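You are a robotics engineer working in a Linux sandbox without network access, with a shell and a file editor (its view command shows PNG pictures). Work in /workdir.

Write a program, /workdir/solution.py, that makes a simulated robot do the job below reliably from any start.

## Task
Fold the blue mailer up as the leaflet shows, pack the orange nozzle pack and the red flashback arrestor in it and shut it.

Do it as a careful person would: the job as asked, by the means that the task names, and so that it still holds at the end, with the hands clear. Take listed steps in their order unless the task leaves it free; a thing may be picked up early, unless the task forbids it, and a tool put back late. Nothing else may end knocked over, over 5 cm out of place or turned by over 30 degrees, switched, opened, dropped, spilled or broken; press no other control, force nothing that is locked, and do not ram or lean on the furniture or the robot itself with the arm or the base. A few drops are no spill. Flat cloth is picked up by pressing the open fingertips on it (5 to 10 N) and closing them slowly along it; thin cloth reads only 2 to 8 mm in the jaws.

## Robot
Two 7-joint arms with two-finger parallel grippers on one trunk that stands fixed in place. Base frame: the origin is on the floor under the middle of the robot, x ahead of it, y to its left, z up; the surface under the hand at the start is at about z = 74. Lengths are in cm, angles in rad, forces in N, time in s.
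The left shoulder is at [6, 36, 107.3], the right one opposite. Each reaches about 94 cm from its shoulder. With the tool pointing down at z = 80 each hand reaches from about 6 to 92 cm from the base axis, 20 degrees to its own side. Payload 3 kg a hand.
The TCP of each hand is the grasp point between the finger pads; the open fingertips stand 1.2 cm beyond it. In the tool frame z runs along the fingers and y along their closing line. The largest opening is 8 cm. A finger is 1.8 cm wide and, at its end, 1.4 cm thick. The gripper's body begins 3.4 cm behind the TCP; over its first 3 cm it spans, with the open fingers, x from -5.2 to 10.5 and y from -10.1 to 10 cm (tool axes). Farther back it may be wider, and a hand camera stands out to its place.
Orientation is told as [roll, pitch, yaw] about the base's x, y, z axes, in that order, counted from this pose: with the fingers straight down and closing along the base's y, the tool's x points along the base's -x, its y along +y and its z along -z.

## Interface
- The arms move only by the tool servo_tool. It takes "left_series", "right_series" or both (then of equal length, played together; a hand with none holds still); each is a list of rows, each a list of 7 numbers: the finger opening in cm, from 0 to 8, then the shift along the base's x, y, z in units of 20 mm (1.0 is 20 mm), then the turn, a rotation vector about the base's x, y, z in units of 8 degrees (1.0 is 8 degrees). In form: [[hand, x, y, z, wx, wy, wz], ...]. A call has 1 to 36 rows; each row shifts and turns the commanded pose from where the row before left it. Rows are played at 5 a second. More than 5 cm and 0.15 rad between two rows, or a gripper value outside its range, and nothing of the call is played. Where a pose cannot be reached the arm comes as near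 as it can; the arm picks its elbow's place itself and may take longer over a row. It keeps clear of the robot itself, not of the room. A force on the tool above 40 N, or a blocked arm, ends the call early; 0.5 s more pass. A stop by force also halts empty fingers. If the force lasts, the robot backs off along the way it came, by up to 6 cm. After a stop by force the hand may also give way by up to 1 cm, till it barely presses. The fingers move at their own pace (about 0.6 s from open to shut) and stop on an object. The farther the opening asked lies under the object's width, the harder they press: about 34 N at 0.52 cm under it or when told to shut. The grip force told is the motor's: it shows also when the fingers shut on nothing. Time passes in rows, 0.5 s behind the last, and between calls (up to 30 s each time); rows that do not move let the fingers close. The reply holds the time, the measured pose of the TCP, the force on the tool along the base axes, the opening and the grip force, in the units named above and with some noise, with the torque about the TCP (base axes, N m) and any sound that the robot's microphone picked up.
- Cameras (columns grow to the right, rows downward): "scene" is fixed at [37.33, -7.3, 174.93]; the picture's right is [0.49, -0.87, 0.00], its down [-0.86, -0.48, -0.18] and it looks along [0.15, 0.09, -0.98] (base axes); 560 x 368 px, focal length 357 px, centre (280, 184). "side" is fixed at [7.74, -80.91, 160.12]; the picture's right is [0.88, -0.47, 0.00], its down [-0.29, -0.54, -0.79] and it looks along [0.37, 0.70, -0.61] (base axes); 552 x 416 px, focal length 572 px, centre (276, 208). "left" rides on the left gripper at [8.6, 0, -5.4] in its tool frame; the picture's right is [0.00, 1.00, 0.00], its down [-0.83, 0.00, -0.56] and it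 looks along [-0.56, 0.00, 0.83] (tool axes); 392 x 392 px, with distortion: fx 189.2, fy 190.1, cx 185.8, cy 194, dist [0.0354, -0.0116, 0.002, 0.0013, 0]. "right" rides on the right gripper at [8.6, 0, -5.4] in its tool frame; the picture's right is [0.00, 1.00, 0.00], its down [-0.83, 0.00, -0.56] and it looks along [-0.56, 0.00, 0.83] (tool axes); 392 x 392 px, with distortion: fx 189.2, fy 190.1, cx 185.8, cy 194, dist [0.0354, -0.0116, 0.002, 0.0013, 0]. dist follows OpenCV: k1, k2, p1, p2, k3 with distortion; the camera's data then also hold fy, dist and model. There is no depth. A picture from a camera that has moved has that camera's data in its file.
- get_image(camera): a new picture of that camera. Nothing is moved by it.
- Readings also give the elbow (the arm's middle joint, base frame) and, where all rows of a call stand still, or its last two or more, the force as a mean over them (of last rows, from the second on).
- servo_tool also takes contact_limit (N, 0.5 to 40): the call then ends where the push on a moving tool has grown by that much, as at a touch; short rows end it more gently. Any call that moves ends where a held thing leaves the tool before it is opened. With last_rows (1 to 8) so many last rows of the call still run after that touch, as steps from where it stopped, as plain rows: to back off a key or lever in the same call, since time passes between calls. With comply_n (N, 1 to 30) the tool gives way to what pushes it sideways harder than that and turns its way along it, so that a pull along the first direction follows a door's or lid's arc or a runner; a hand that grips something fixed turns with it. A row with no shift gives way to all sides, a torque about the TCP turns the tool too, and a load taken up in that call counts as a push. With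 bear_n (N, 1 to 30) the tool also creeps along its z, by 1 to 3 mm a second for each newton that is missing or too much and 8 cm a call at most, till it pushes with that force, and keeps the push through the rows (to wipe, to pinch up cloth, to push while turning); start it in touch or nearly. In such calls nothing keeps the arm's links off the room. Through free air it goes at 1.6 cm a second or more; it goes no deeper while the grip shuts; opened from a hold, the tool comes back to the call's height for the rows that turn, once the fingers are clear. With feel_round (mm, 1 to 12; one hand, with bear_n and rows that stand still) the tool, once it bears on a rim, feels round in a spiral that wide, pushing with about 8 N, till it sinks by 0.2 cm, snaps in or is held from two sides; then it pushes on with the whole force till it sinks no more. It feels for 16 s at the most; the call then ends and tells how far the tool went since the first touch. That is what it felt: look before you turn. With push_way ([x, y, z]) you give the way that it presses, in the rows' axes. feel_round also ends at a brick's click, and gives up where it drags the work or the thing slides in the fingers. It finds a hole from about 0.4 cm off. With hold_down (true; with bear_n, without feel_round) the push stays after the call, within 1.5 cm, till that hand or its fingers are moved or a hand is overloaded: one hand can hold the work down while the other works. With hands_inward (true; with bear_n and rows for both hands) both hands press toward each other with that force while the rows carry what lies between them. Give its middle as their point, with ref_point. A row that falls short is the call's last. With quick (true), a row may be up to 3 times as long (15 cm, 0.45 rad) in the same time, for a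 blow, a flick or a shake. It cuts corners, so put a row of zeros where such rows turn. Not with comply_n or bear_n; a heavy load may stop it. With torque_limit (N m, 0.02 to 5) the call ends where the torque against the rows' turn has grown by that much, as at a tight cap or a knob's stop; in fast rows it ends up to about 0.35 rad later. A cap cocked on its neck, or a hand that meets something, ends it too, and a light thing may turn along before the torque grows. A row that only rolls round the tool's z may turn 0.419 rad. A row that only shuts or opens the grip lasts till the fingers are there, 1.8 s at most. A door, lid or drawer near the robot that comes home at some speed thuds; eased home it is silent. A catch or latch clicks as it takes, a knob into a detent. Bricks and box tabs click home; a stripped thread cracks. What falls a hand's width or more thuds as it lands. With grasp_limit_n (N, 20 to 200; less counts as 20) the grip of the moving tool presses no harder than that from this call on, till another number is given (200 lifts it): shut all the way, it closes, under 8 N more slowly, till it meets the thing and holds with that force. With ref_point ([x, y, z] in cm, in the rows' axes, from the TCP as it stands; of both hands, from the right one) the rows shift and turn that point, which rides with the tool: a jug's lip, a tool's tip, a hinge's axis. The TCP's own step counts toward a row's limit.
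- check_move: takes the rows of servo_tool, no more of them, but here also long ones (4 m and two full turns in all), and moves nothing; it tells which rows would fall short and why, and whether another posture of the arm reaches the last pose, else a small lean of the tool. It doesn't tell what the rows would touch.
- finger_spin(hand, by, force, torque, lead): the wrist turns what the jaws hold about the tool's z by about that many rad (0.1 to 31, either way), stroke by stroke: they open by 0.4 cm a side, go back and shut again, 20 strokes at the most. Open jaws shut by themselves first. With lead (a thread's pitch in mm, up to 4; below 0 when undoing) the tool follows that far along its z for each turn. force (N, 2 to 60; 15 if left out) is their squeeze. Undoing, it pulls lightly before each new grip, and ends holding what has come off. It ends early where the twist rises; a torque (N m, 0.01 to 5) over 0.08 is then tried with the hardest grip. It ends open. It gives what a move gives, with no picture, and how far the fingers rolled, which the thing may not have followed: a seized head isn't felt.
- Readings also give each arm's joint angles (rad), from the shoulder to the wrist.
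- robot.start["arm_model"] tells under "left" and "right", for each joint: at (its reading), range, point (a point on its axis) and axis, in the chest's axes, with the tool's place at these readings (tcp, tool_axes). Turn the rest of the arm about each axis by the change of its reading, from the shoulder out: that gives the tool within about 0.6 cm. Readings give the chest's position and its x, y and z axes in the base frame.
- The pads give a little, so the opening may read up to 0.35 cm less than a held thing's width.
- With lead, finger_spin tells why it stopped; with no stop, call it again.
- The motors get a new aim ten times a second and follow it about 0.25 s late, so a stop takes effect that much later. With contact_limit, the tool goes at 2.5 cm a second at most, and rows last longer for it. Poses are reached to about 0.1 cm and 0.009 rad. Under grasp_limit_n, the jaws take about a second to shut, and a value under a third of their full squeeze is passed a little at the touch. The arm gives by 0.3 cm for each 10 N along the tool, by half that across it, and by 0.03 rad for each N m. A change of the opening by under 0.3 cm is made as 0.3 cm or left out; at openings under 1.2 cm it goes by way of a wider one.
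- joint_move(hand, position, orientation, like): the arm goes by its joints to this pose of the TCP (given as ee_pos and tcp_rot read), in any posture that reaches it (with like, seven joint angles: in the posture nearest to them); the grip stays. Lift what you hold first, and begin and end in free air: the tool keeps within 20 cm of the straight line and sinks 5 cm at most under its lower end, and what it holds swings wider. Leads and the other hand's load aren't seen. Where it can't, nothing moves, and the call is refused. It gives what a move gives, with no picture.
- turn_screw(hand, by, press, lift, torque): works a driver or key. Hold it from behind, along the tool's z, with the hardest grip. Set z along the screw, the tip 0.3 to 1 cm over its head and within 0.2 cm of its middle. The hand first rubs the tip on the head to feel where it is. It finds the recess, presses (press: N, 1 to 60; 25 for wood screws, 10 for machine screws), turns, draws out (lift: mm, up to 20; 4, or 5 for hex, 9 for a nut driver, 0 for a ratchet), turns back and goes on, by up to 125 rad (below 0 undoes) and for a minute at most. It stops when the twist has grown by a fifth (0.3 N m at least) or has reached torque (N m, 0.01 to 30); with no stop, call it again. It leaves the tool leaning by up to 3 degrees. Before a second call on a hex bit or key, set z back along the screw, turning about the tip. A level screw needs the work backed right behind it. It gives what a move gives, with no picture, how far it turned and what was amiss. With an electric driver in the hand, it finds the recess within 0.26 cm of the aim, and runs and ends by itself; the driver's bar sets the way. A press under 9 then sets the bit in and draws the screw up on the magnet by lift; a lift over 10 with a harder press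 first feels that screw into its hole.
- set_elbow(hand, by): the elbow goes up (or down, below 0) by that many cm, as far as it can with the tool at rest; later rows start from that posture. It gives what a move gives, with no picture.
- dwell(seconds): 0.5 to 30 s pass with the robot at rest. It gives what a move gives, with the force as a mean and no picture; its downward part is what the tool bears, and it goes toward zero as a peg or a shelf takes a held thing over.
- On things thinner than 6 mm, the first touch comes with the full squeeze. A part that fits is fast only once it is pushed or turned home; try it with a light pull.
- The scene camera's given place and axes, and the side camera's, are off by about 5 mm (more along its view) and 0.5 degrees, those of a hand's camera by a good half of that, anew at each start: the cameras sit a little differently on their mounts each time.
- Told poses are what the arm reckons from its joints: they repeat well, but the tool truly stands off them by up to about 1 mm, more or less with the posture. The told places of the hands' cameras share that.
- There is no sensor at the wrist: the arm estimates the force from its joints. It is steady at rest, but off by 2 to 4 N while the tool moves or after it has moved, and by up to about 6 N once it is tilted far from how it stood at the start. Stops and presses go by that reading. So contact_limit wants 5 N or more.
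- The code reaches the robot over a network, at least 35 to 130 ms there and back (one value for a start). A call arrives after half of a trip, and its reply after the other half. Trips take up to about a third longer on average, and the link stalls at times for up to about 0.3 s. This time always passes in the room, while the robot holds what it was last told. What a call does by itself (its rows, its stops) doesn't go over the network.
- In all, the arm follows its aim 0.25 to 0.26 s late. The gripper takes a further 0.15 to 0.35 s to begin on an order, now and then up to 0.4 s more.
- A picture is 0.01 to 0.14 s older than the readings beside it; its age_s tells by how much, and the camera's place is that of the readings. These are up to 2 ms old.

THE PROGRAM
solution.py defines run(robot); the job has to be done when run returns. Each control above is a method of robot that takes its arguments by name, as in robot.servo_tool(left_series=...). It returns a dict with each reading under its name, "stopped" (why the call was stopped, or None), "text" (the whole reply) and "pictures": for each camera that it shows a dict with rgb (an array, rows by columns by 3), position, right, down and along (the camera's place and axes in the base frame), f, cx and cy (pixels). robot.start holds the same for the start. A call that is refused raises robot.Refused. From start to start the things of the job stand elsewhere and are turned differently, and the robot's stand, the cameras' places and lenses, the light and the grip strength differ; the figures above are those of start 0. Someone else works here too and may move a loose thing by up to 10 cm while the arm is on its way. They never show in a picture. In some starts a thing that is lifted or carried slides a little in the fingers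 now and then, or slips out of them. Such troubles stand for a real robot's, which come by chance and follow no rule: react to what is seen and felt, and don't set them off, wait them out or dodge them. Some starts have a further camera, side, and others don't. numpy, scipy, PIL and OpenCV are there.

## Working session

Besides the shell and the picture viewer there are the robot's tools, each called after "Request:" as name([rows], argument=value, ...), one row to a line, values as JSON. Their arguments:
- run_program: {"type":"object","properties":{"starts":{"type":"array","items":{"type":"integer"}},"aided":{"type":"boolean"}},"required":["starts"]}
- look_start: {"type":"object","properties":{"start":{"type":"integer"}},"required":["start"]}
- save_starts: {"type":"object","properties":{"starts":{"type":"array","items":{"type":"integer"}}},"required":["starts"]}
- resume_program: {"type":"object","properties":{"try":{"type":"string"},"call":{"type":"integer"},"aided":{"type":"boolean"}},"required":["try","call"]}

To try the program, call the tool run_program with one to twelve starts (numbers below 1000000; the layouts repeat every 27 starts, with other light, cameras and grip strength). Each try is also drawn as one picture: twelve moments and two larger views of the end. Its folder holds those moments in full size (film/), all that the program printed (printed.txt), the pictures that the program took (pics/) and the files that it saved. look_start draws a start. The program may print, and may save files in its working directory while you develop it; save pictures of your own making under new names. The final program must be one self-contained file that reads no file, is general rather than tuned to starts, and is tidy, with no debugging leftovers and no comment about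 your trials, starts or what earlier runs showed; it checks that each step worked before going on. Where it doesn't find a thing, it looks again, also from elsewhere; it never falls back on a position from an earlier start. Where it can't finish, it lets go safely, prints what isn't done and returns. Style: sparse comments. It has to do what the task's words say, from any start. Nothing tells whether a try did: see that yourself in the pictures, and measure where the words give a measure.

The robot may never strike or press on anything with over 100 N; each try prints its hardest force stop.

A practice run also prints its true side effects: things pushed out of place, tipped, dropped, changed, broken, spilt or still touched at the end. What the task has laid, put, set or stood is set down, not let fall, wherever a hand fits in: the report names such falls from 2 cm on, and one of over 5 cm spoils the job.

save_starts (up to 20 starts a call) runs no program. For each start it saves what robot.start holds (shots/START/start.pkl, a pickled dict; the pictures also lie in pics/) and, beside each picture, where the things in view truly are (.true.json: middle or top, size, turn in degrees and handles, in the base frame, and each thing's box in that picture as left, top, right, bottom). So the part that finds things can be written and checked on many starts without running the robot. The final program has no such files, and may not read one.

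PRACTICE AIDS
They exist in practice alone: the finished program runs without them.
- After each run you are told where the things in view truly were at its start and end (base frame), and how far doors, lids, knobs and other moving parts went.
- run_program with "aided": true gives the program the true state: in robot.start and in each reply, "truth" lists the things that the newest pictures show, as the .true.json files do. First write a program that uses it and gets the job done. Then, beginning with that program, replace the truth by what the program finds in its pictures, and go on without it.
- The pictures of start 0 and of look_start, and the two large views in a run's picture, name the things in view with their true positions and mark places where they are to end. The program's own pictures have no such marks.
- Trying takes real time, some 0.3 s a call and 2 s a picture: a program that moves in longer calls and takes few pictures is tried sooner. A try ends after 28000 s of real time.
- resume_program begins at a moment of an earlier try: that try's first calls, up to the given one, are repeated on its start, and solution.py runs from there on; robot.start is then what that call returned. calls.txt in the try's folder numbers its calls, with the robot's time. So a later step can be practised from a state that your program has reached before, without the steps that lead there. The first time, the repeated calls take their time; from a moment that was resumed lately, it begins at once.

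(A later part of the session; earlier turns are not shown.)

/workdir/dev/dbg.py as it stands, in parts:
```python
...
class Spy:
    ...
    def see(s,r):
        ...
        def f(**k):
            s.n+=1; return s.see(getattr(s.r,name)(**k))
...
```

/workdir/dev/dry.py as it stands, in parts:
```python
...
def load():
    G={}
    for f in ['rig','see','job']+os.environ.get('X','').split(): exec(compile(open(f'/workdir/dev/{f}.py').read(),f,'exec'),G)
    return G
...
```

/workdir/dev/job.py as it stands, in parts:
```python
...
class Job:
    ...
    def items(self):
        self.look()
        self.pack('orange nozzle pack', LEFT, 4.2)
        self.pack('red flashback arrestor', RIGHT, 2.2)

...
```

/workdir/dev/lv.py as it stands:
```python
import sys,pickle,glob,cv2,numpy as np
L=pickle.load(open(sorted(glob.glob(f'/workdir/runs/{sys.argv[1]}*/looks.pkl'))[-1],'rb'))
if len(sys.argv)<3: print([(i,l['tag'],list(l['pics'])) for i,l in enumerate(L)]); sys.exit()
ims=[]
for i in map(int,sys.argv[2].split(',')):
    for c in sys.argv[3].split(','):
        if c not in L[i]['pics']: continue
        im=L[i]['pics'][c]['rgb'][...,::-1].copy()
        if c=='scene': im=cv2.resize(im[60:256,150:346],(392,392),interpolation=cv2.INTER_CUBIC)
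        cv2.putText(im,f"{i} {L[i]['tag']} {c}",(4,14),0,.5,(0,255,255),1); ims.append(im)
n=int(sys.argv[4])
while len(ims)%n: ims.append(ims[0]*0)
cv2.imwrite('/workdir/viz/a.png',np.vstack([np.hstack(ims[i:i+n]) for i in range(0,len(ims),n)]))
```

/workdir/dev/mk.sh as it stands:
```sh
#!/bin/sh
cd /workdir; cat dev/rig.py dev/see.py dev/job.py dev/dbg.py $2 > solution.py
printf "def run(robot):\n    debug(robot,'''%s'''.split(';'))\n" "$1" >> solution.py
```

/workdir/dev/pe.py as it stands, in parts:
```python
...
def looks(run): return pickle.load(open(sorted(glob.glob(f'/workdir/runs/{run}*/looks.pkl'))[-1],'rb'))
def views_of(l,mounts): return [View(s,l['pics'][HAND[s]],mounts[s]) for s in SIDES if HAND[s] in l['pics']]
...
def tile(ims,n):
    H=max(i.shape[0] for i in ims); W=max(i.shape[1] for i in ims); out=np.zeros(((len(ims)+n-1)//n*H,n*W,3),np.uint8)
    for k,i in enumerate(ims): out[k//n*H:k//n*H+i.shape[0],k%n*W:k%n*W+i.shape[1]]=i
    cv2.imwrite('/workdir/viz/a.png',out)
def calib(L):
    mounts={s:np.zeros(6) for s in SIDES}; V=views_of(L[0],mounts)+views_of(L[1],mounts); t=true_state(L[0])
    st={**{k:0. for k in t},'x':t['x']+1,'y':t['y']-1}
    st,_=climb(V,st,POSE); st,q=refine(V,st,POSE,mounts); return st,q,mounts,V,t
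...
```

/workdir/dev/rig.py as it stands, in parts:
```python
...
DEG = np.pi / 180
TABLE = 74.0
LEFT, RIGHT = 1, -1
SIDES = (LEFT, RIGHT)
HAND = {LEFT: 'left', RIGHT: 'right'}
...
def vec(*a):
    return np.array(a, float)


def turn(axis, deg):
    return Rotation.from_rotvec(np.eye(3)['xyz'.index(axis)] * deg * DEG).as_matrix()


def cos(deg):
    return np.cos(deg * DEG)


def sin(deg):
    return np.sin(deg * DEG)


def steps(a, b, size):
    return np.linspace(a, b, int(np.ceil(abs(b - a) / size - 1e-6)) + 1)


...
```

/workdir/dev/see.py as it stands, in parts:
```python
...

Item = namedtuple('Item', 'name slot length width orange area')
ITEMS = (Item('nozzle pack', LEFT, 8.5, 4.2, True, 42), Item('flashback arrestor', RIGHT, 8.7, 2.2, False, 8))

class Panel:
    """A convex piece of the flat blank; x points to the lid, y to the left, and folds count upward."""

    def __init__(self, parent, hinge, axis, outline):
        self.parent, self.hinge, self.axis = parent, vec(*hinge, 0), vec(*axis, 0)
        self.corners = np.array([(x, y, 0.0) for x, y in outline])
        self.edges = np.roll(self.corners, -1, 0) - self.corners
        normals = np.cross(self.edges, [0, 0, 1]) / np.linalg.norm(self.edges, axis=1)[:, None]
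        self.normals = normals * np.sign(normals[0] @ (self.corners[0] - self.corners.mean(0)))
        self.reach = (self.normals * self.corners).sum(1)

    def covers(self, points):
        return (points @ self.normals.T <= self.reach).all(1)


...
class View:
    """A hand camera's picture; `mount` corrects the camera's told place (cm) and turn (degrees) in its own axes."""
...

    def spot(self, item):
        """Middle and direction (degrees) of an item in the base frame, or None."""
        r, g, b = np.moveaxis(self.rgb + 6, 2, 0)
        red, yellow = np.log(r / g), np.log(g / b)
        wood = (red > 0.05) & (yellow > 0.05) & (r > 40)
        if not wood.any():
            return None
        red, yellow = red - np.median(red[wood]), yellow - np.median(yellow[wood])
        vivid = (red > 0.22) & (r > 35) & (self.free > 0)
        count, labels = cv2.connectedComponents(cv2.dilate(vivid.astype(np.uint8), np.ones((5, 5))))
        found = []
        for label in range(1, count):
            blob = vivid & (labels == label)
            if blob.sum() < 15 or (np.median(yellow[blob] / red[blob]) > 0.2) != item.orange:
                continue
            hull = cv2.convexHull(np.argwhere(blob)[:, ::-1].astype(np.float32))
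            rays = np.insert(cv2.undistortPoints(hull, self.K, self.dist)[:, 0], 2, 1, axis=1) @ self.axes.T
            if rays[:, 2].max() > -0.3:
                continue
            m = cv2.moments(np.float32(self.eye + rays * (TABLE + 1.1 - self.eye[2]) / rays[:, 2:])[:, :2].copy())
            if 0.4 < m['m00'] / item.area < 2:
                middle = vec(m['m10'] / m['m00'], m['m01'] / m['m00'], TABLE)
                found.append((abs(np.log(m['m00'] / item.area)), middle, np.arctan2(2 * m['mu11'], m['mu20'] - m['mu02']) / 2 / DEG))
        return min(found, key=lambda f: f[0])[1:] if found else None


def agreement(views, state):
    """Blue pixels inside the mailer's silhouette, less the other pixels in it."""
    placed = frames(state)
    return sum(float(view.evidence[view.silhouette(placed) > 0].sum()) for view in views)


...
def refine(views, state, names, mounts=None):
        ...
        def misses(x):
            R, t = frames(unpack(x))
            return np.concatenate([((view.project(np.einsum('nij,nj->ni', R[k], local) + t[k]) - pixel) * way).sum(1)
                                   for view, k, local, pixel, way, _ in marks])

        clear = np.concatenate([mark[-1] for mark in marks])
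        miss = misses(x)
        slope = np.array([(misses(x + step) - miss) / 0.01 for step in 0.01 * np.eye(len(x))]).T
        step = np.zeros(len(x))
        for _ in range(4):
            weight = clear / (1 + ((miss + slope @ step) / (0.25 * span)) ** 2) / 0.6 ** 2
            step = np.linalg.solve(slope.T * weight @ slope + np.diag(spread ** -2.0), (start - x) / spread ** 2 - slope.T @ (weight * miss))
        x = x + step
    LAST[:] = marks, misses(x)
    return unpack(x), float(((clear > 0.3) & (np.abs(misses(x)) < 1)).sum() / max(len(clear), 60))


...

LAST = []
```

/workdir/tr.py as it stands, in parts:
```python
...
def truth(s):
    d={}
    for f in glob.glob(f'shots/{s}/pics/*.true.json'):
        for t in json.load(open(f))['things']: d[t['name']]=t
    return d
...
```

```bash
cd /workdir; ls runs | tail -8; cat runs/052_start33/marks.txt | cut -c1-170 | head -150; ls runs/052_start33
```

```text
047_start0
048_start0
049_start0
050_start0
052_start29
052_start33
053_start33
054_start33
== done calibrate calls 13
[21] height 0.26 re0.12,0.05,0.61  @57.5,3.0,-0.1 y0
[22] height 0.03 
[23] B push le0.25,0.29,0.22 re0.03,0.11,0.61  @57.4,3.1,-0.1 y1
[24] B 56 le0.11,0.13,0.20 B=45 Lid=14 lW=8
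[25] B rest le-0.15,-0.01,0.02 B=10 lW=1
[32] B under le0.01,-0.07,-0.17 Lid=-1
[33] B scoop re0.02,0.12,0.61 B=56 Lid=9 lW=7 @57.0,2.9,0.0 y1
[34] B grip B=59 Lid=10 lW=-1 @57.0,2.9,-0.1 y1
[35] B 135 le-0.22,-0.33,0.49 B=132 Lid=-38 lW=-3 @57.0,2.9,-0.1 y2
[36] B over B=159 Lid=-66 lBe=-72 rBe=-72
[38] B back le-0.21,-0.16,-0.17 re0.14,0.14,0.59 B=82 Lid=-24 lBe=-41 rBe=-42 @57.1,2.9,0.0 y1
[41] F held le-0.12,-0.12,-0.11 re0.07,0.00,0.59 lW=-1 @57.4,2.9,-0.1 y1
[42] F tilt le-0.00,-0.27,-0.06 re0.07,0.11,0.63 F=59 B=84 Lid=-61 @54.4,3.0,5.3 y2 t59
[46] F down le-0.11,-0.08,0.00 F=30 B=92 Lid=-32 rBe=-41? @58.6,3.0,0.0 y1
[49] B free le-0.09,-0.14,-0.22 B=90 @58.7,3.0,-0.1 y2
[52] parked F=30? B=90? Lid=-33? lBe=-40 rBe=-41
== done back_wall calls 52
[58] F under le0.09,-0.08,0.62  @58.7,2.9,-0.1 y1
[59] F 70 le0.22,-0.11,0.61 F=64 @59.1,2.9,0.0 y2
[60] F 134 re0.10,0.07,0.30 F=126 @59.2,2.9,-0.1 y3
[61] F over re0.05,0.05,0.47 F=140 lFe=-9 rFe=-9
[63] F free F=83 lFe=-1 rFe=-1
[67] parked F=83? B=89? Lid=-33? lBe=-40 rBe=-41 @59.2,3.0,-0.1 y3
== done front_wall calls 67
[73] E behind re0.11,-0.04,0.60  @59.2,3.0,0.0 y3
[74] E over F=85 lFe=166 @59.4,3.0,0.0 y2
[76] E free lFe=96
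[77] E behind 
[79] E over Lid=-36 lBe=168 @59.2,2.9,0.0 y3
[81] E free B=88? lBe=95 @59.1,3.0,0.0 y3
[85] parked F=85? B=88? Lid=-36? lFe=96 lBe=95 rBe=-41
== done ears(1) calls 85
[91] E behind le0.02,-0.02,0.60 F=80 B=85?
[92] E over F=86 rFe=168 @59.3,3.0,0.0 y3
[94] E free rFe=96
[95] E behind 
[97] E over B=88 rBe=164 @59.1,3.0,0.0 y3
[99] E free rBe=95
[103] parked F=85? B=88? Lid=-37? lFe=96 lBe=95 rFe=96 rBe=95 @59.0,3.0,0.0 y3
== done ears(-1) calls 103
[109] pinched 0.28 F=89 B=83 @58.9,2.9,0.0 y3
[111] S tipped rO=11 @58.9,2.7,1.9 y3 t11
[112] S under 
[113] S level re0.00,-0.20,0.08 lO=27 lT=11 lI=10 rO=1 @58.9,2.8,-0.1 y3
[114] S 48 re-0.00,-0.13,0.07 lO=43 lT=16
[115] S 90 le0.02,0.12,0.05 lFe=101 lO=91 lT=33 lI=12 @59.0,2.8,0.0 y2
[116] S 137 le0.03,-0.07,0.27 lFe=96 lT=88 lI=43 @59.0,2.9,-0.1 y2
[117] S 160 le-0.10,-0.05,0.10 B=86 lFe=92 lBe=90 lT=98 lI=62 @58.9,2.9,-0.1 y2
[118] S rock le-0.12,-0.15,0.11 lFe=90 lO=89 lT=78 lI=91 @58.9,3.0,-0.1 y3
[120] S pinch 1.30 le-0.11,-0.11,0.36 lT=72 lI=100
  NOTE heard: click, click
[122] S pinch 0.92 le-0.07,0.04,0.20 lT=81 @59.0,3.0,-0.1 y3
[125] S pressed le-0.02,-0.16,0.79 B=88 lT=86 lI=93 @58.9,2.9,-0.1 y3
[131] parked F=90? B=88? Lid=-36? lFe=90 lBe=90 lO=90 lT=87 lI=93 rFe=96 rBe=95
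== done side(1) calls 131
[137] pinched 0.28  @58.8,2.9,0.0 y3
[139] S tipped  @58.7,3.2,2.0 y3 t12
[140] S under 
[141] S level le0.08,0.13,0.06 rO=27 rT=11 rI=10 @58.8,3.0,0.0 y3
[142] S 48 rO=40 rT=22 @58.8,3.0,0.0 y4
[143] S 90 re0.03,-0.18,-0.09 rO=91 rT=35 @58.8,3.1,0.0 y4
[144] S 137 re0.01,-0.02,0.10 rT=99 rI=33 @58.8,2.9,-0.1 y3
[145] S 160 rFe=93 rBe=92 rI=61 @58.7,2.9,-0.1 y3
[146] S rock rFe=90 rBe=90 rT=76 rI=94 @58.7,2.8,0.0 y3
[148] S pinch 0.90 re0.02,-0.05,0.30 rT=69 rI=111 @58.8,2.9,0.0 y3
[151] S pressed re0.08,0.08,0.94  @58.8,3.0,-0.1 y3
[157] parked F=90? B=88? Lid=-36? lFe=90 lBe=90 lO=90 lT=86 lI=93 rFe=90 rBe=90 rO=90 rT=69 rI=109
== done side(-1) calls 157
[167] took 4.16 
[169] down 4.16  ora [0.1 3.7 1.7] y-177 t13
[173] parked F=90? B=88? Lid=-36? lFe=90 lBe=90 lO=90 lT=86 lI=93 rFe=90 rBe=90 rO=90 rT=69 rI=109 ora [0.1 3.8 1.1] y-177 t0
[180] took 2.12  ora [0.1 3.8 1.1] y-177 t0
[182] down 2.12  ora [0.1 3.8 1.1] y-177 t0 red [ 0.7 -3.7  1.6] y3 t14
[186] parked F=90? B=88? Lid=-36? lFe=90 lBe=90 lO=90 lT=86 lI=93 rFe=90 rBe=90 rO=90 rT=69 rI=109 ora [0.1 3.8 1.1] y-177 t0 red [ 0.7 -4.   1.2] y3 t0
== done items calls 186
[192] grip 0.28  @58.7,3.0,0.0 y3
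[195] grip 0.28 
[196] T over B=90 T=107 @58.8,2.9,-0.1 y4
[200] T free T=59 @58.8,2.8,0.0 y4
[203] grip 0.28  @58.8,2.9,0.0 y3
[204] W twisted le-0.03,-0.03,0.16 lW=83 rI=107 @58.8,2.8,0.0 y4
[208] W behind lW=45 @58.8,2.9,0.0 y3
[209] W over lW=159 @58.8,2.8,0.0 y3
[210] W shut 0.60 lW=172 @58.8,2.8,0.0 y4
[211] W twisted rW=84 @58.8,2.9,0.0 y3
[215] W behind rW=46 @58.9,2.7,0.0 y4
  NOTE stopped in row 26 (right hand): the held thing left the tool; the commanded pose is now the measured one
[218] W over le0.01,0.13,0.03 re0.09,-0.18,-0.03 rI=105 rW=161 @58.8,3.0,0.0 y4
[219] W shut 0.60 rW=172 @58.8,3.0,0.0 y3
[220] L over re0.09,-0.23,0.03 Lid=24
[223] W free Lid=1 lW=104 rT=53 rI=63 @59.0,3.4,0.0 y1
[224] W free rO=43 rW=106 @58.5,3.9,-0.1 y0
[227] parked F=90? B=90? T=59 lFe=90 lBe=90 lO=90 lT=86 lI=93 lW=103 rFe=90? rBe=90? rO=43 rT=54 rI=64 rW=106 ora [-0.1  3.9  1.1] y-179 t0 red [-0.1 -3.9  1.2] y0 t0
== done flaps calls 227
[231] L behind B=88
[232] L 100 B=90 Lid=10 rW=104
[233] L 120 Lid=28
[234] L 140 Lid=47 @58.4,3.9,0.0 y0
[235] L 160 Lid=68 @58.3,3.9,-0.1 y0
[241] parked F=90? B=91? Lid=40? T=59 lFe=90 lBe=90 lO=90 lT=86 lI=93 lW=103 rFe=90 rBe=90? rO=40 rT=53 rI=62 rW=103 @58.3,4.0,-0.1 y0 ora [-0.1  3.8  1.1] y-179 t0 red [
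== done lower_lid calls 241
[246] backed rO=36 rT=56 @57.3,6.1,-0.1 y0
[247] L behind rO=40
[248] L astride le-0.04,0.02,0.18 Lid=62 T=71 @57.4,6.1,-0.1 y1
[249] T folded le-0.20,0.05,0.20 re0.21,-0.20,0.08 B=84 Lid=67 T=100 @58.5,6.2,0.0 y-2
[250] T in le-0.22,0.03,0.11 Lid=81 rO=37 rT=60 rW=107 @58.6,6.2,-0.1 y-2
[251] T let go le0.07,-0.05,0.10 B=88 Lid=78 T=98 rW=103 @58.5,6.5,-0.1 y-2
[252] L down le0.04,-0.01,0.24 B=90 Lid=91 T=89
[257] parked F=90? B=90? Lid=91 T=89? lFe=90 lBe=90 lO=90 lT=86 lI=93 lW=103 rFe=90? rBe=90 rO=40 rT=56 rI=62 rW=103 ora [0.1 3.6 1.1] y178 t0 red [-0.4 -4.1  1.2] y-2 t0
== done shut calls 257
calls.txt
film
film.png
log.pkl
looks.pkl
marks.txt
pics
printed.txt
solution.py
```

```bash
cd /workdir; cat dev/res.py; cat runs/052_start33/calls.txt | sed -n '1,14p;118,126p' | cut -c1-200; cat runs/054_start33/marks.txt; python3 dev/lv.py 052_start33; cat dev/view.py | head -45
```

```text
exec(open('/workdir/dev/pe.py').read())
acc={}
for run in sys.argv[1:]:
    L=looks(run); st,q,mounts,V,t=calib(L); placed=frames(st)
    print(run,np.array([st[k]-t[k] for k in POSE]),'%.2f'%q,mounts)
    for v in V:
        i,local,pixel,way=v.edges(placed); off,clear=v.ends_of_blue(pixel,way,2)
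        R,tt=placed[0][RIM_PANEL[i]],placed[1][RIM_PANEL[i]]
        sc=((v.project(np.einsum('nij,nj->ni',R,local+.1*RIM_OUT[i])+tt)-pixel)*way).sum(1)*10
        tow=(np.einsum('nij,nj->ni',R,RIM_OUT[i])*(v.eye-np.einsum('nij,nj->ni',R,local)-tt)).sum(1)>0
        for k,o,c,s,w in zip(i,off,clear,sc,tow):
            n=list(PANELS)[RIM_PANEL[k]]; n=n if isinstance(n,str) else n[0]
            if c>.4 and s>2.5: acc.setdefault((n,round(RIM[k,0],1),round(abs(RIM[k,1]),1)),[]).append((o/s,o,w))
last=None
for (n,x,y),v in acc.items():
    if n!=last: print('\n'+n,end=': '); last=n
    if len(v)>=3: print(f'({x},{y}){np.median([a[0] for a in v]):+.2f}',end=' ')
A=np.array([a for v in acc.values() for a in v]); print('\ntoward',np.median(A[A[:,2]>0,1]),'away',np.median(A[A[:,2]==0,1]))
1 1.9 s servo_tool
2 4.4 s joint_move
3 7.0 s joint_move
4 7.1 s get_image
5 7.2 s get_image
6 7.3 s get_image
7 10.8 s servo_tool
8 10.9 s get_image
9 11.0 s get_image
10 11.1 s get_image
11 14.3 s servo_tool
12 15.2 s joint_move
13 16.0 s joint_move
14 16.2 s get_image
118 285.4 s servo_tool
119 286.8 s servo_tool
120 289.0 s servo_tool
121 291.3 s servo_tool
122 293.5 s servo_tool
123 295.9 s servo_tool
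124 298.6 s servo_tool
125 301.6 s servo_tool
126 303.2 s servo_tool
[1] S 1.5 1.50 F=90 B=88 lFe=90 lBe=90 lO=90 lT=86 lI=93 rFe=90 rO=90 rT=70 rI=109 @58.8,3.0,0.0 y3
[2] S palm 1.50 [-6.4, -3.9, 19.0] re0.06,0.09,0.45  @58.8,3.0,-0.1 y3
[3] S palm 0.92 [-2.4, 0.8, 15.8] re0.10,0.17,0.39 rT=79 rI=102
[4] S palm 1.52 [0.0, 1.0, -0.5] rI=100 @58.8,3.0,0.0 y3
[6] parked re-0.04,-0.06,-0.43 F=90 B=88 lFe=90 lBe=90 lO=90 lT=86 lI=93 rFe=90 rO=90 rT=79 rI=100
== done finish(-1) calls 6
[(0, 'cal0', ['left', 'right', 'scene']), (1, 'cal1', ['left', 'right', 'scene']), (2, 'back_wall', ['left', 'right', 'scene']), (3, 'primed', ['left', 'right', 'scene']), (4, 'front_wall', ['left', 'right', 'scene']), (5, 'ears(1)', ['left', 'right', 'scene']), (6, 'ears(-1)', ['left', 'right', 'scene']), (7, 'side(1)', ['left', 'right', 'scene']), (8, 'side(-1)', ['left', 'right', 'scene']), (9, 'items', ['left', 'right', 'scene']), (10, 'orange nozzle pack', ['left']), (11, 'orange nozzle pack', ['left']), (12, 'red flashback arrestor', ['right']), (13, 'red flashback arrestor', ['right']), (14, 'flaps', ['left', 'right', 'scene']), (15, 'lower_lid', ['left', 'right', 'scene']), (16, 'shut', ['left', 'right', 'scene']), (17, 'end', ['left', 'right', 'scene'])]
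"""view.py LOG [tags or indices]: clearances per tag and renders."""
import sys; sys.path.insert(0,'/workdir/dev')
from geo import *
import pickle,glob
V['pack']=box((-4.25,4.25),(-2.1,2.1),(-.95,.95)); V['arr']=box((-3.95,3.95),(-1.1,1.1),(-.95,.95))
for k in('pack','arr'): HULL[k]=ConvexHull(V[k])
def fr(e):
    F=frames(e['q'],e['g'],(0,0),0,e['ang'],e['O0']); R,t=e['floor']
    for k in PAN: F[k]=(R@F[k][0],R@(F[k][1]-[0,0,74.15])+t)
    for h,(p,Rt) in e['pose'].items():
        for k in HAND: F[h[0]+'.'+k]=(Rt,p)
        for s,c in ((1,'+'),(-1,'-')):
            for k in('tip','shank'): F[h[0]+'.'+k+c]=(Rt,p+Rt[:,1]*s*e['g'][h]/2)
    return F
ARMP=lambda S:[k for k in S if k[2:] in ARM['left']]
def clear(log,step=2,card=False,lim=3):
    out={}
    for e in log[::step]:
        setf(fr(e)); o=out.setdefault(e['tag'],{})
        ds=dists(L,Rr,lim)[:1]+dists([k for k in L+Rr if 'tip' not in k and 'shank' not in k],['table'],1.0)[:1]+dists(L+Rr,['leaflet','plate'],2.5)[:1]+dists(ARMP(L+Rr),CARD,1.5)[:1]+dists(L+Rr,['zoneL','zoneR'],.5)[:1]
        if card: ds+=dists(L+Rr,CARD,.15)
        for x,a,b in ds: o[a,b]=min(o.get((a,b),9),x)
        for h in M:
            lo,hi=M[h]['range'].T; mg=np.minimum(e['q'][h]-lo,hi-e['q'][h])
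            if mg.min()<.04 and mg.argmin()!=6: o['J',h[0]+str(mg.argmin()+1)]=min(o.get(('J',h[0]+str(mg.argmin()+1)),9),round(mg.min(),2))
    for t,o in out.items():
        if o: print('  clr',t,' '.join(f'{a}|{b}={x:.1f}' for (a,b),x in sorted(o.items(),key=lambda kv:kv[1])[:6]))
def show(log,which,eyes=((-35,-35,30),),cols=5,f=620,size=(320,280),skip=('zoneL','zoneR','plate','l5w','l5f','l5u','elb','up','l6a','l6b'),at=(2,0,6)):
    ims=[]
    for w in which:
        e=log[w] if isinstance(w,(int,np.integer)) else [x for x in log if x['tag']==w][-1]; F=fr(e); F.update(e.get('items',{})); O=np.r_[e['floor'][1][:2],74]
        for eye in eyes:
            im=render(F,O+at+np.array(eye),O+at,f=f,size=size,skip=skip)[0]; cv2.putText(im,f"{e['tag']} {e['t']:.0f}",(4,14),0,.45,(0,0,200),1); ims.append(im)
    while len(ims)%cols: ims.append(ims[0]*0)
    cv2.imwrite('/workdir/viz/a.png',np.vstack([np.hstack(ims[i:i+cols]) for i in range(0,len(ims),cols)]))
def span(log,tag,n):
    I=[i for i,e in enumerate(log) if e['tag'] in tag.split(',')]; return [I[int(round(x))] for x in np.linspace(0,len(I)-1,n)]
def load(f='/workdir/viz/mock.pkl'):
    if not f.endswith('.pkl'): f=sorted(glob.glob(f'/workdir/runs/{f}*/log.pkl'))[-1]
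    return pickle.load(open(f,'rb'))
```

View /workdir/start0/pics/000_scene.png

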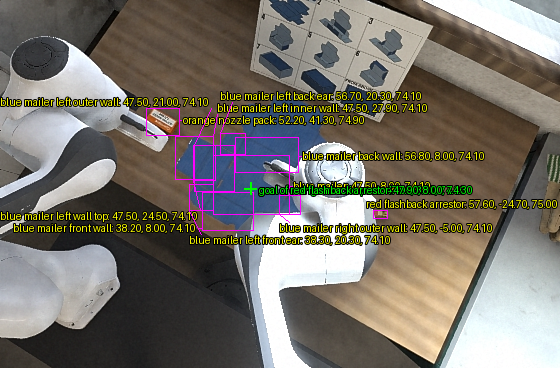

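```bash
cd /workdir; ls viz | head -40; python3 - <<'E'
import cv2,glob
ims=[]
for s in (0,5,7):
    im=cv2.imread(glob.glob(f'shots/{s}/pics/*scene.png')[0])
    ims.append(cv2.resize(im[0:150,220:420],None,fx=3,fy=3,interpolation=cv2.INTER_CUBIC))
cv2.imwrite('viz/a.png',cv2.hconcat(ims))
E
```

```text
a.png
all0.png
all1.png
all2.png
b.png
back_wall.state
c.png
ears.state
flaps.state
front_wall.state
items.state
lower_lid.state
mock.pkl
park.state
s0_left.png
s0_right.png
s0_scene.png
s0_side.png
shut.state
side.state
x1.state
```

View /workdir/viz/a.png

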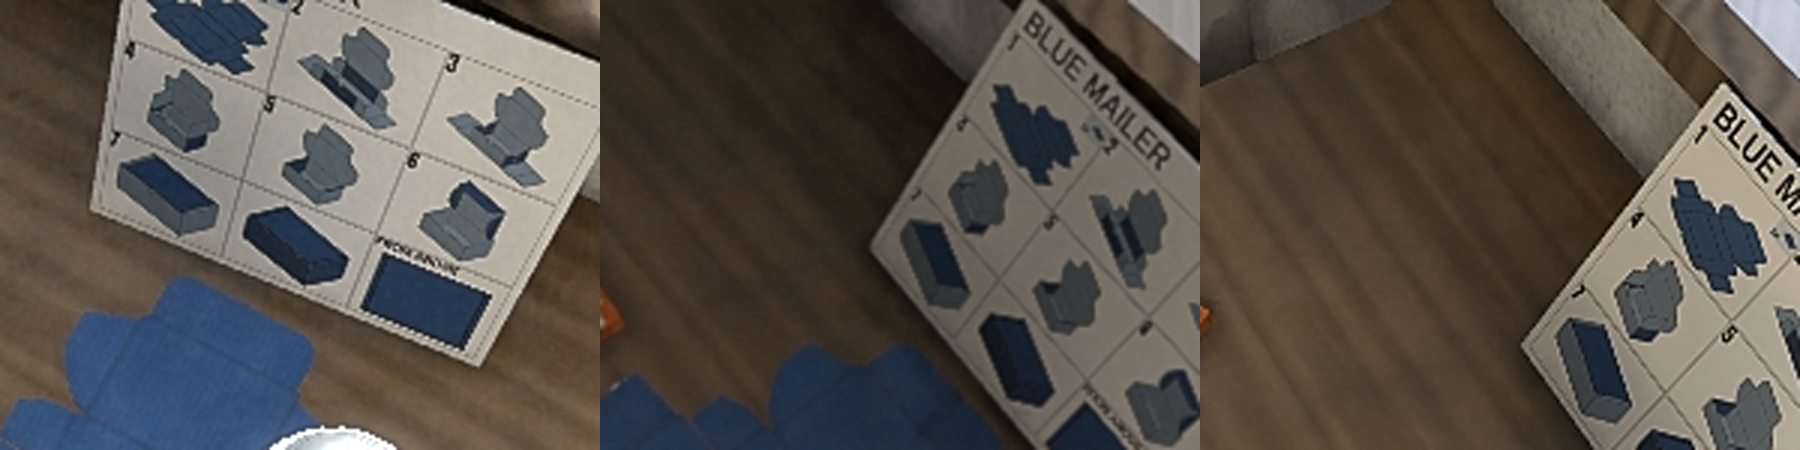

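```bash
cd /workdir; python3 - <<'E'
exec(open('dev/pe.py').read())
ims=[]
for run in ('052_start33','052_start29'):
    L=looks(run)
    for l in L:
        if 'arrestor' in l['tag'] or 'pack' in l['tag']:
            p=list(l['pics'].values())[0]; ims.append(p['rgb'][...,::-1].copy())
            t=l['truth'][l['tag']]; print(run,l['tag'],t['centre'],t['size'],t['yaw'],np.array(p['position']))
tile(ims,4)
print([ (k,v) for k,v in L[0]['truth'].items() if 'inside' in k or 'goal' in k])
E
```

```text
052_start33 orange nozzle pack [66.1, 37.2, 74.9] [8.5, 4.2, 1.9] -114.0 [62.79 29.27 91.45]
052_start33 orange nozzle pack [66.1, 37.2, 74.9] [8.5, 4.2, 1.9] -114.0 [62.71 29.26 84.46]
052_start33 red flashback arrestor [68.0, -31.0, 75.0] [7.9, 2.2, 1.9] 50.0 [ 62.37 -37.68  91.36]
052_start33 red flashback arrestor [68.0, -31.0, 75.0] [7.9, 2.2, 1.9] 50.0 [ 62.39 -37.65  84.32]
052_start29 orange nozzle pack [61.8, 35.2, 74.9] [8.5, 4.2, 1.9] -107.0 [59.16 26.99 91.56]
052_start29 orange nozzle pack [61.8, 35.2, 74.9] [8.5, 4.2, 1.9] -107.0 [59.16 26.95 84.58]
052_start29 red flashback arrestor [60.0, -32.9, 75.0] [7.9, 2.2, 1.9] -176.0 [ 51.23 -33.52  91.47]
052_start29 red flashback arrestor [60.0, -32.9, 75.0] [7.9, 2.2, 1.9] -176.0 [ 51.28 -33.55  84.5 ]
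[('blue mailer inside', {'name': 'blue mailer inside', 'top': [52.9, -2.0, 74.3], 'size': [15.2, 9.6], 'yaw': -90.0})]
```

View /workdir/viz/a.png

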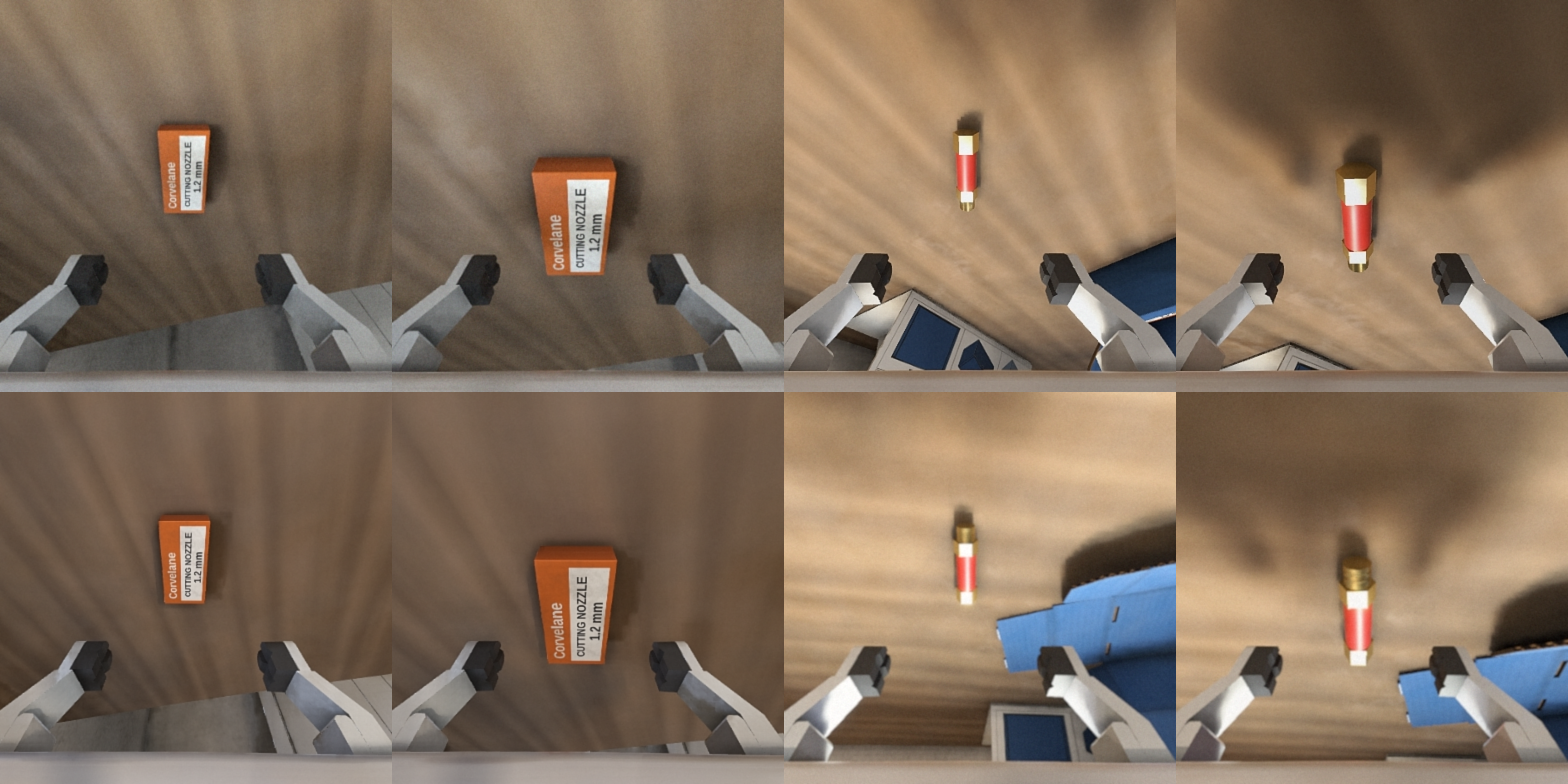

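```bash
cd /workdir; cp dev/see.py dev/see_old.py; python3 - <<'E'
s=open('dev/see.py').read()
a=s.index("Item = namedtuple"); b=s.index("class Panel")
s=s[:a]+'''# `shape` holds the corners of an item's coloured part, as it lies along x.
Item = namedtuple('Item', 'name side length width orange shape')
ITEMS = (Item('nozzle pack', LEFT, 8.5, 4.2, True, np.array([(x, y, z) for x in (-4.25, 4.25) for y in (-2.1, 2.1) for z in (0, 1.9)])),
         Item('flashback arrestor', RIGHT, 8.7, 2.2, False,
              np.array([(x, 0.9 * cos(a), 0.95 + 0.9 * sin(a)) for x in (-1.8, 1.8) for a in range(0, 360, 30)])))


'''+s[b:]
a=s.index("    def spot(self, item)"); b=s.index("def agreement")
s=s[:a]+'''    def footprint(self, rays):
        """Middle, direction (degrees) and area of the patch that these rays span at an item's height."""
        patch = self.eye[:2] + rays[:, :2] * (TABLE + 1 - self.eye[2]) / rays[:, 2:]
        m = cv2.moments(cv2.convexHull(np.ascontiguousarray(patch, np.float32)))
        area = m['m00'] + 1e-6
        return vec(m['m10'] / area, m['m01'] / area, np.arctan2(2 * m['mu11'], m['mu20'] - m['mu02']) / 2 / DEG), area

    def spot(self, item):
        """An item's x, y and direction (degrees) in the base frame, or None."""
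        r, g, b = np.moveaxis(self.rgb + 6, 2, 0)
        red, yellow = np.log(r / g), np.log(g / b)
        wood = (red > 0.05) & (yellow > 0.05) & (r > 40)
        if not wood.any():
            return None
        red, yellow = red - np.median(red[wood]), yellow - np.median(yellow[wood])
        vivid = (red > 0.22) & (r > 35) & (self.free > 0)
        gap = max(5, int(220 / (self.eye[2] - TABLE)))
        count, labels = cv2.connectedComponents(cv2.dilate(vivid.astype(np.uint8), np.ones((gap, gap))))
        found = []
        for label in range(1, count):
            blob = vivid & (labels == label)
            if blob.sum() < 15 or (np.median(yellow[blob] / red[blob]) > 0.2) != item.orange:
                continue
            hull = cv2.convexHull(np.argwhere(blob)[:, ::-1].astype(np.float32))
            rays = np.insert(cv2.undistortPoints(hull, self.K, self.dist)[:, 0], 2, 1, axis=1) @ self.axes.T
            if rays[:, 2].max() > -0.3:
                continue
            seen, area = self.footprint(rays)
            place = seen.copy()
            for _ in range(6):
                model, full = self.footprint(item.shape @ turn('z', place[2]).T + vec(*place[:2], TABLE) - self.eye)
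                place += vec(*(seen - model)[:2], 0.6 * half_turn(seen[2] - model[2]))
            if 0.4 < area / full < 1.7:
                found.append((abs(np.log(area / full)), place))
                DBG.append(area / full)
        return min(found, key=lambda f: f[0])[1] if found else None


'''+s[b:]
s=s.replace("    LAST[:] = marks, misses(x)\n","").replace("\n\nLAST = []\n","\n\nDBG = []\n")
open('dev/see.py','w').write(s)
r=open('dev/rig.py').read()
r=r.replace('''def steps(a, b, size):''','''def half_turn(deg):
    return (deg + 90) % 180 - 90


def steps(a, b, size):''')
open('dev/rig.py','w').write(r)
E
cat > dev/ti.py <<'E'
exec(open('/workdir/dev/pe.py').read())
sys.path.insert(0,'/workdir'); from tr import truth
TN={'nozzle pack':'orange nozzle pack','flashback arrestor':'red flashback arrestor'}
def err(p,t):
    if p is None: return None
    d=turn('z',-t['yaw'])[:2,:2]@(p[:2]-t['centre'][:2]); return '%+.2f %+.2f %+3.0f a%.2f'%(*d,half_turn(p[2]-t['yaw']),DBG[-1])
for run in ('052_start33','052_start29'):
    L=looks(run); mounts=calib(L)[2]
    for l in L:
        for it in ITEMS:
            if l['tag']==TN[it.name] or l['tag'] in('flaps','cal1','items'):
                for v in views_of(l,mounts): print(run,l['tag'],it.name,v.side,err(v.spot(it),l['truth'][TN[it.name]]))
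for n in range(0,36):
    st=pickle.load(open(f'/workdir/shots/{n}/start.pkl','rb')); t=truth(n)
    print(n,[[err(View(s,st['pictures'][HAND[s]],np.zeros(6)).spot(it),t[TN[it.name]]) for s in SIDES] for it in ITEMS])
E
python3 dev/ti.py
```

```text
052_start33 cal1 nozzle pack 1 +1.26 +0.20 -13 a0.77
052_start33 cal1 nozzle pack -1 +1.19 +0.69 -19 a0.56
052_start33 cal1 flashback arrestor 1 -1.28 -0.01 +26 a0.75
052_start33 cal1 flashback arrestor -1 -0.43 +0.10  -2 a1.17
052_start33 items nozzle pack 1 -0.03 -0.01  -0 a1.02
052_start33 items nozzle pack -1 None
052_start33 items flashback arrestor 1 None
052_start33 items flashback arrestor -1 -0.52 +0.09  +1 a1.18
052_start33 orange nozzle pack nozzle pack 1 +0.00 -0.07  -0 a1.04
052_start33 orange nozzle pack nozzle pack 1 +0.00 -0.06  -0 a1.03
052_start33 red flashback arrestor flashback arrestor -1 -0.20 -0.01  +1 a1.00
052_start33 red flashback arrestor flashback arrestor -1 +0.04 -0.01  -0 a0.96
052_start33 flaps nozzle pack 1 -0.29 +0.45  -2 a0.90
052_start33 flaps nozzle pack -1 -0.42 -0.32  +3 a0.93
052_start33 flaps flashback arrestor 1 -0.28 -0.33  -1 a1.04
052_start33 flaps flashback arrestor -1 -0.15 +0.25  -0 a0.99
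052_start29 cal1 nozzle pack 1 None
052_start29 cal1 nozzle pack -1 +0.73 +0.48 -13 a0.71
052_start29 cal1 flashback arrestor 1 -0.31 -0.18  -2 a0.73
052_start29 cal1 flashback arrestor -1 -0.31 -0.01  -1 a1.24
052_start29 items nozzle pack 1 -0.02 -0.02  -1 a1.08
052_start29 items nozzle pack -1 None
052_start29 items flashback arrestor 1 None
052_start29 items flashback arrestor -1 -0.51 -0.09  -2 a1.09
052_start29 orange nozzle pack nozzle pack 1 -0.00 -0.08  -0 a1.06
052_start29 orange nozzle pack nozzle pack 1 -0.02 -0.10  -0 a1.04
052_start29 red flashback arrestor flashback arrestor -1 -0.62 -0.02  +1 a1.01
052_start29 red flashback arrestor flashback arrestor -1 -0.90 -0.05  -0 a0.90
052_start29 flaps nozzle pack 1 -1.34 -0.18 -17 a0.58
052_start29 flaps nozzle pack -1 -0.44 -0.02  -2 a0.85
052_start29 flaps flashback arrestor 1 -0.49 +0.34  +1 a0.98
052_start29 flaps flashback arrestor -1 -1.10 -0.16  +6 a0.88
0 [['-0.51 +0.86  +9 a0.77', None], [None, '+0.41 -0.22  +8 a1.11']]
1 [['-0.49 +0.79  +9 a0.68', None], [None, '-0.72 +0.20  +0 a1.12']]
2 [['+0.32 +0.16  -1 a0.99', None], [None, '-0.26 +0.06  -6 a0.91']]
3 [['+0.38 +0.81 -10 a0.79', None], [None, '-0.45 +0.13  -0 a1.13']]
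4 [['-0.55 +0.27  +2 a1.03', None], [None, '-0.47 +0.13  +0 a1.24']]
5 [['+0.15 -0.11  -1 a1.06', None], [None, '-0.94 +0.34  +1 a1.14']]
6 [['-0.27 -0.36  -0 a1.00', None], [None, '-0.78 +0.15  +2 a1.22']]
7 [['+0.33 -0.26  -4 a1.04', None], [None, '-0.62 +0.06  -3 a0.93']]
8 [['+0.06 -0.21  +1 a1.03', None], [None, '+0.00 -0.18  +3 a1.21']]
9 [['+0.29 -0.09  -0 a1.16', None], [None, '-1.32 +0.26  +0 a1.14']]
10 [['+0.11 -0.25  -0 a1.02', None], [None, '+0.31 +0.08  +3 a1.16']]
11 [['+0.14 +0.03  +0 a1.02', None], [None, '-0.29 +0.03  +3 a1.14']]
12 [['+1.19 +1.14 -11 a0.78', None], [None, '-0.76 +0.26  -9 a1.14']]
13 [['-0.07 -0.29  +0 a1.05', None], [None, '-0.23 -0.17  -5 a1.13']]
14 [['+0.63 +0.42 -11 a0.74', None], [None, '-0.73 -0.01  +1 a1.26']]
15 [['-0.33 +0.27  +2 a0.97', None], [None, '-0.75 +0.25  -2 a1.03']]
16 [['+0.07 +0.07  -0 a1.06', None], [None, '-0.94 -0.13  +1 a1.23']]
17 [['+0.08 +0.27  +0 a1.01', None], [None, '-0.98 -0.05  +4 a1.13']]
18 [['-0.08 -0.03  +0 a1.11', None], [None, '+0.50 -0.24  +2 a1.07']]
19 [['+0.04 -0.05  -1 a1.06', None], [None, '-0.18 +0.33  -1 a1.22']]
20 [['+0.07 +0.36  +2 a0.93', None], [None, '-0.21 +0.04  -2 a1.08']]
21 [['-0.30 -0.27  +0 a1.09', None], [None, '-0.29 -0.46  -1 a1.27']]
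22 [['+1.00 +0.86 -12 a0.77', None], [None, '-1.18 -0.06  -0 a1.19']]
23 [['-0.21 +0.37  +0 a1.02', None], [None, '-0.38 +0.15  -4 a1.22']]
24 [['-0.42 -0.08  -0 a1.04', None], [None, '-0.06 +0.05  +4 a1.24']]
25 [['-0.82 +0.58 +10 a0.71', None], [None, '-1.00 -0.10  -1 a1.24']]
26 [['-0.02 -0.06  -0 a1.02', None], [None, '-0.68 +0.00  -2 a1.10']]
27 [['+0.08 +0.04  +1 a1.06', None], [None, '-0.42 -0.06  +0 a1.22']]
28 [['-0.17 +0.33  +9 a0.75', None], [None, '-0.24 +0.21  +4 a1.06']]
29 [['-0.15 -0.13  -1 a1.07', None], [None, '-0.39 +0.37  -1 a1.15']]
30 [['+0.36 +0.10  -2 a1.06', None], [None, '-0.46 +0.36  -2 a1.23']]
31 [['-0.42 -0.30  +1 a1.03', None], [None, '-0.96 +0.53  +0 a1.04']]
32 [['-0.08 +0.21  +0 a1.07', None], [None, '-0.61 +0.04  -6 a1.07']]
33 [['+0.24 +0.20  -1 a0.98', None], [None, '-0.60 -0.53  +1 a1.21']]
34 [['+0.20 +0.22  -1 a1.13', None], [None, '-0.65 -0.14  +0 a1.22']]
35 [['-0.97 +1.07  +9 a0.68', None], [None, '+0.15 -0.16  +2 a1.31']]
```

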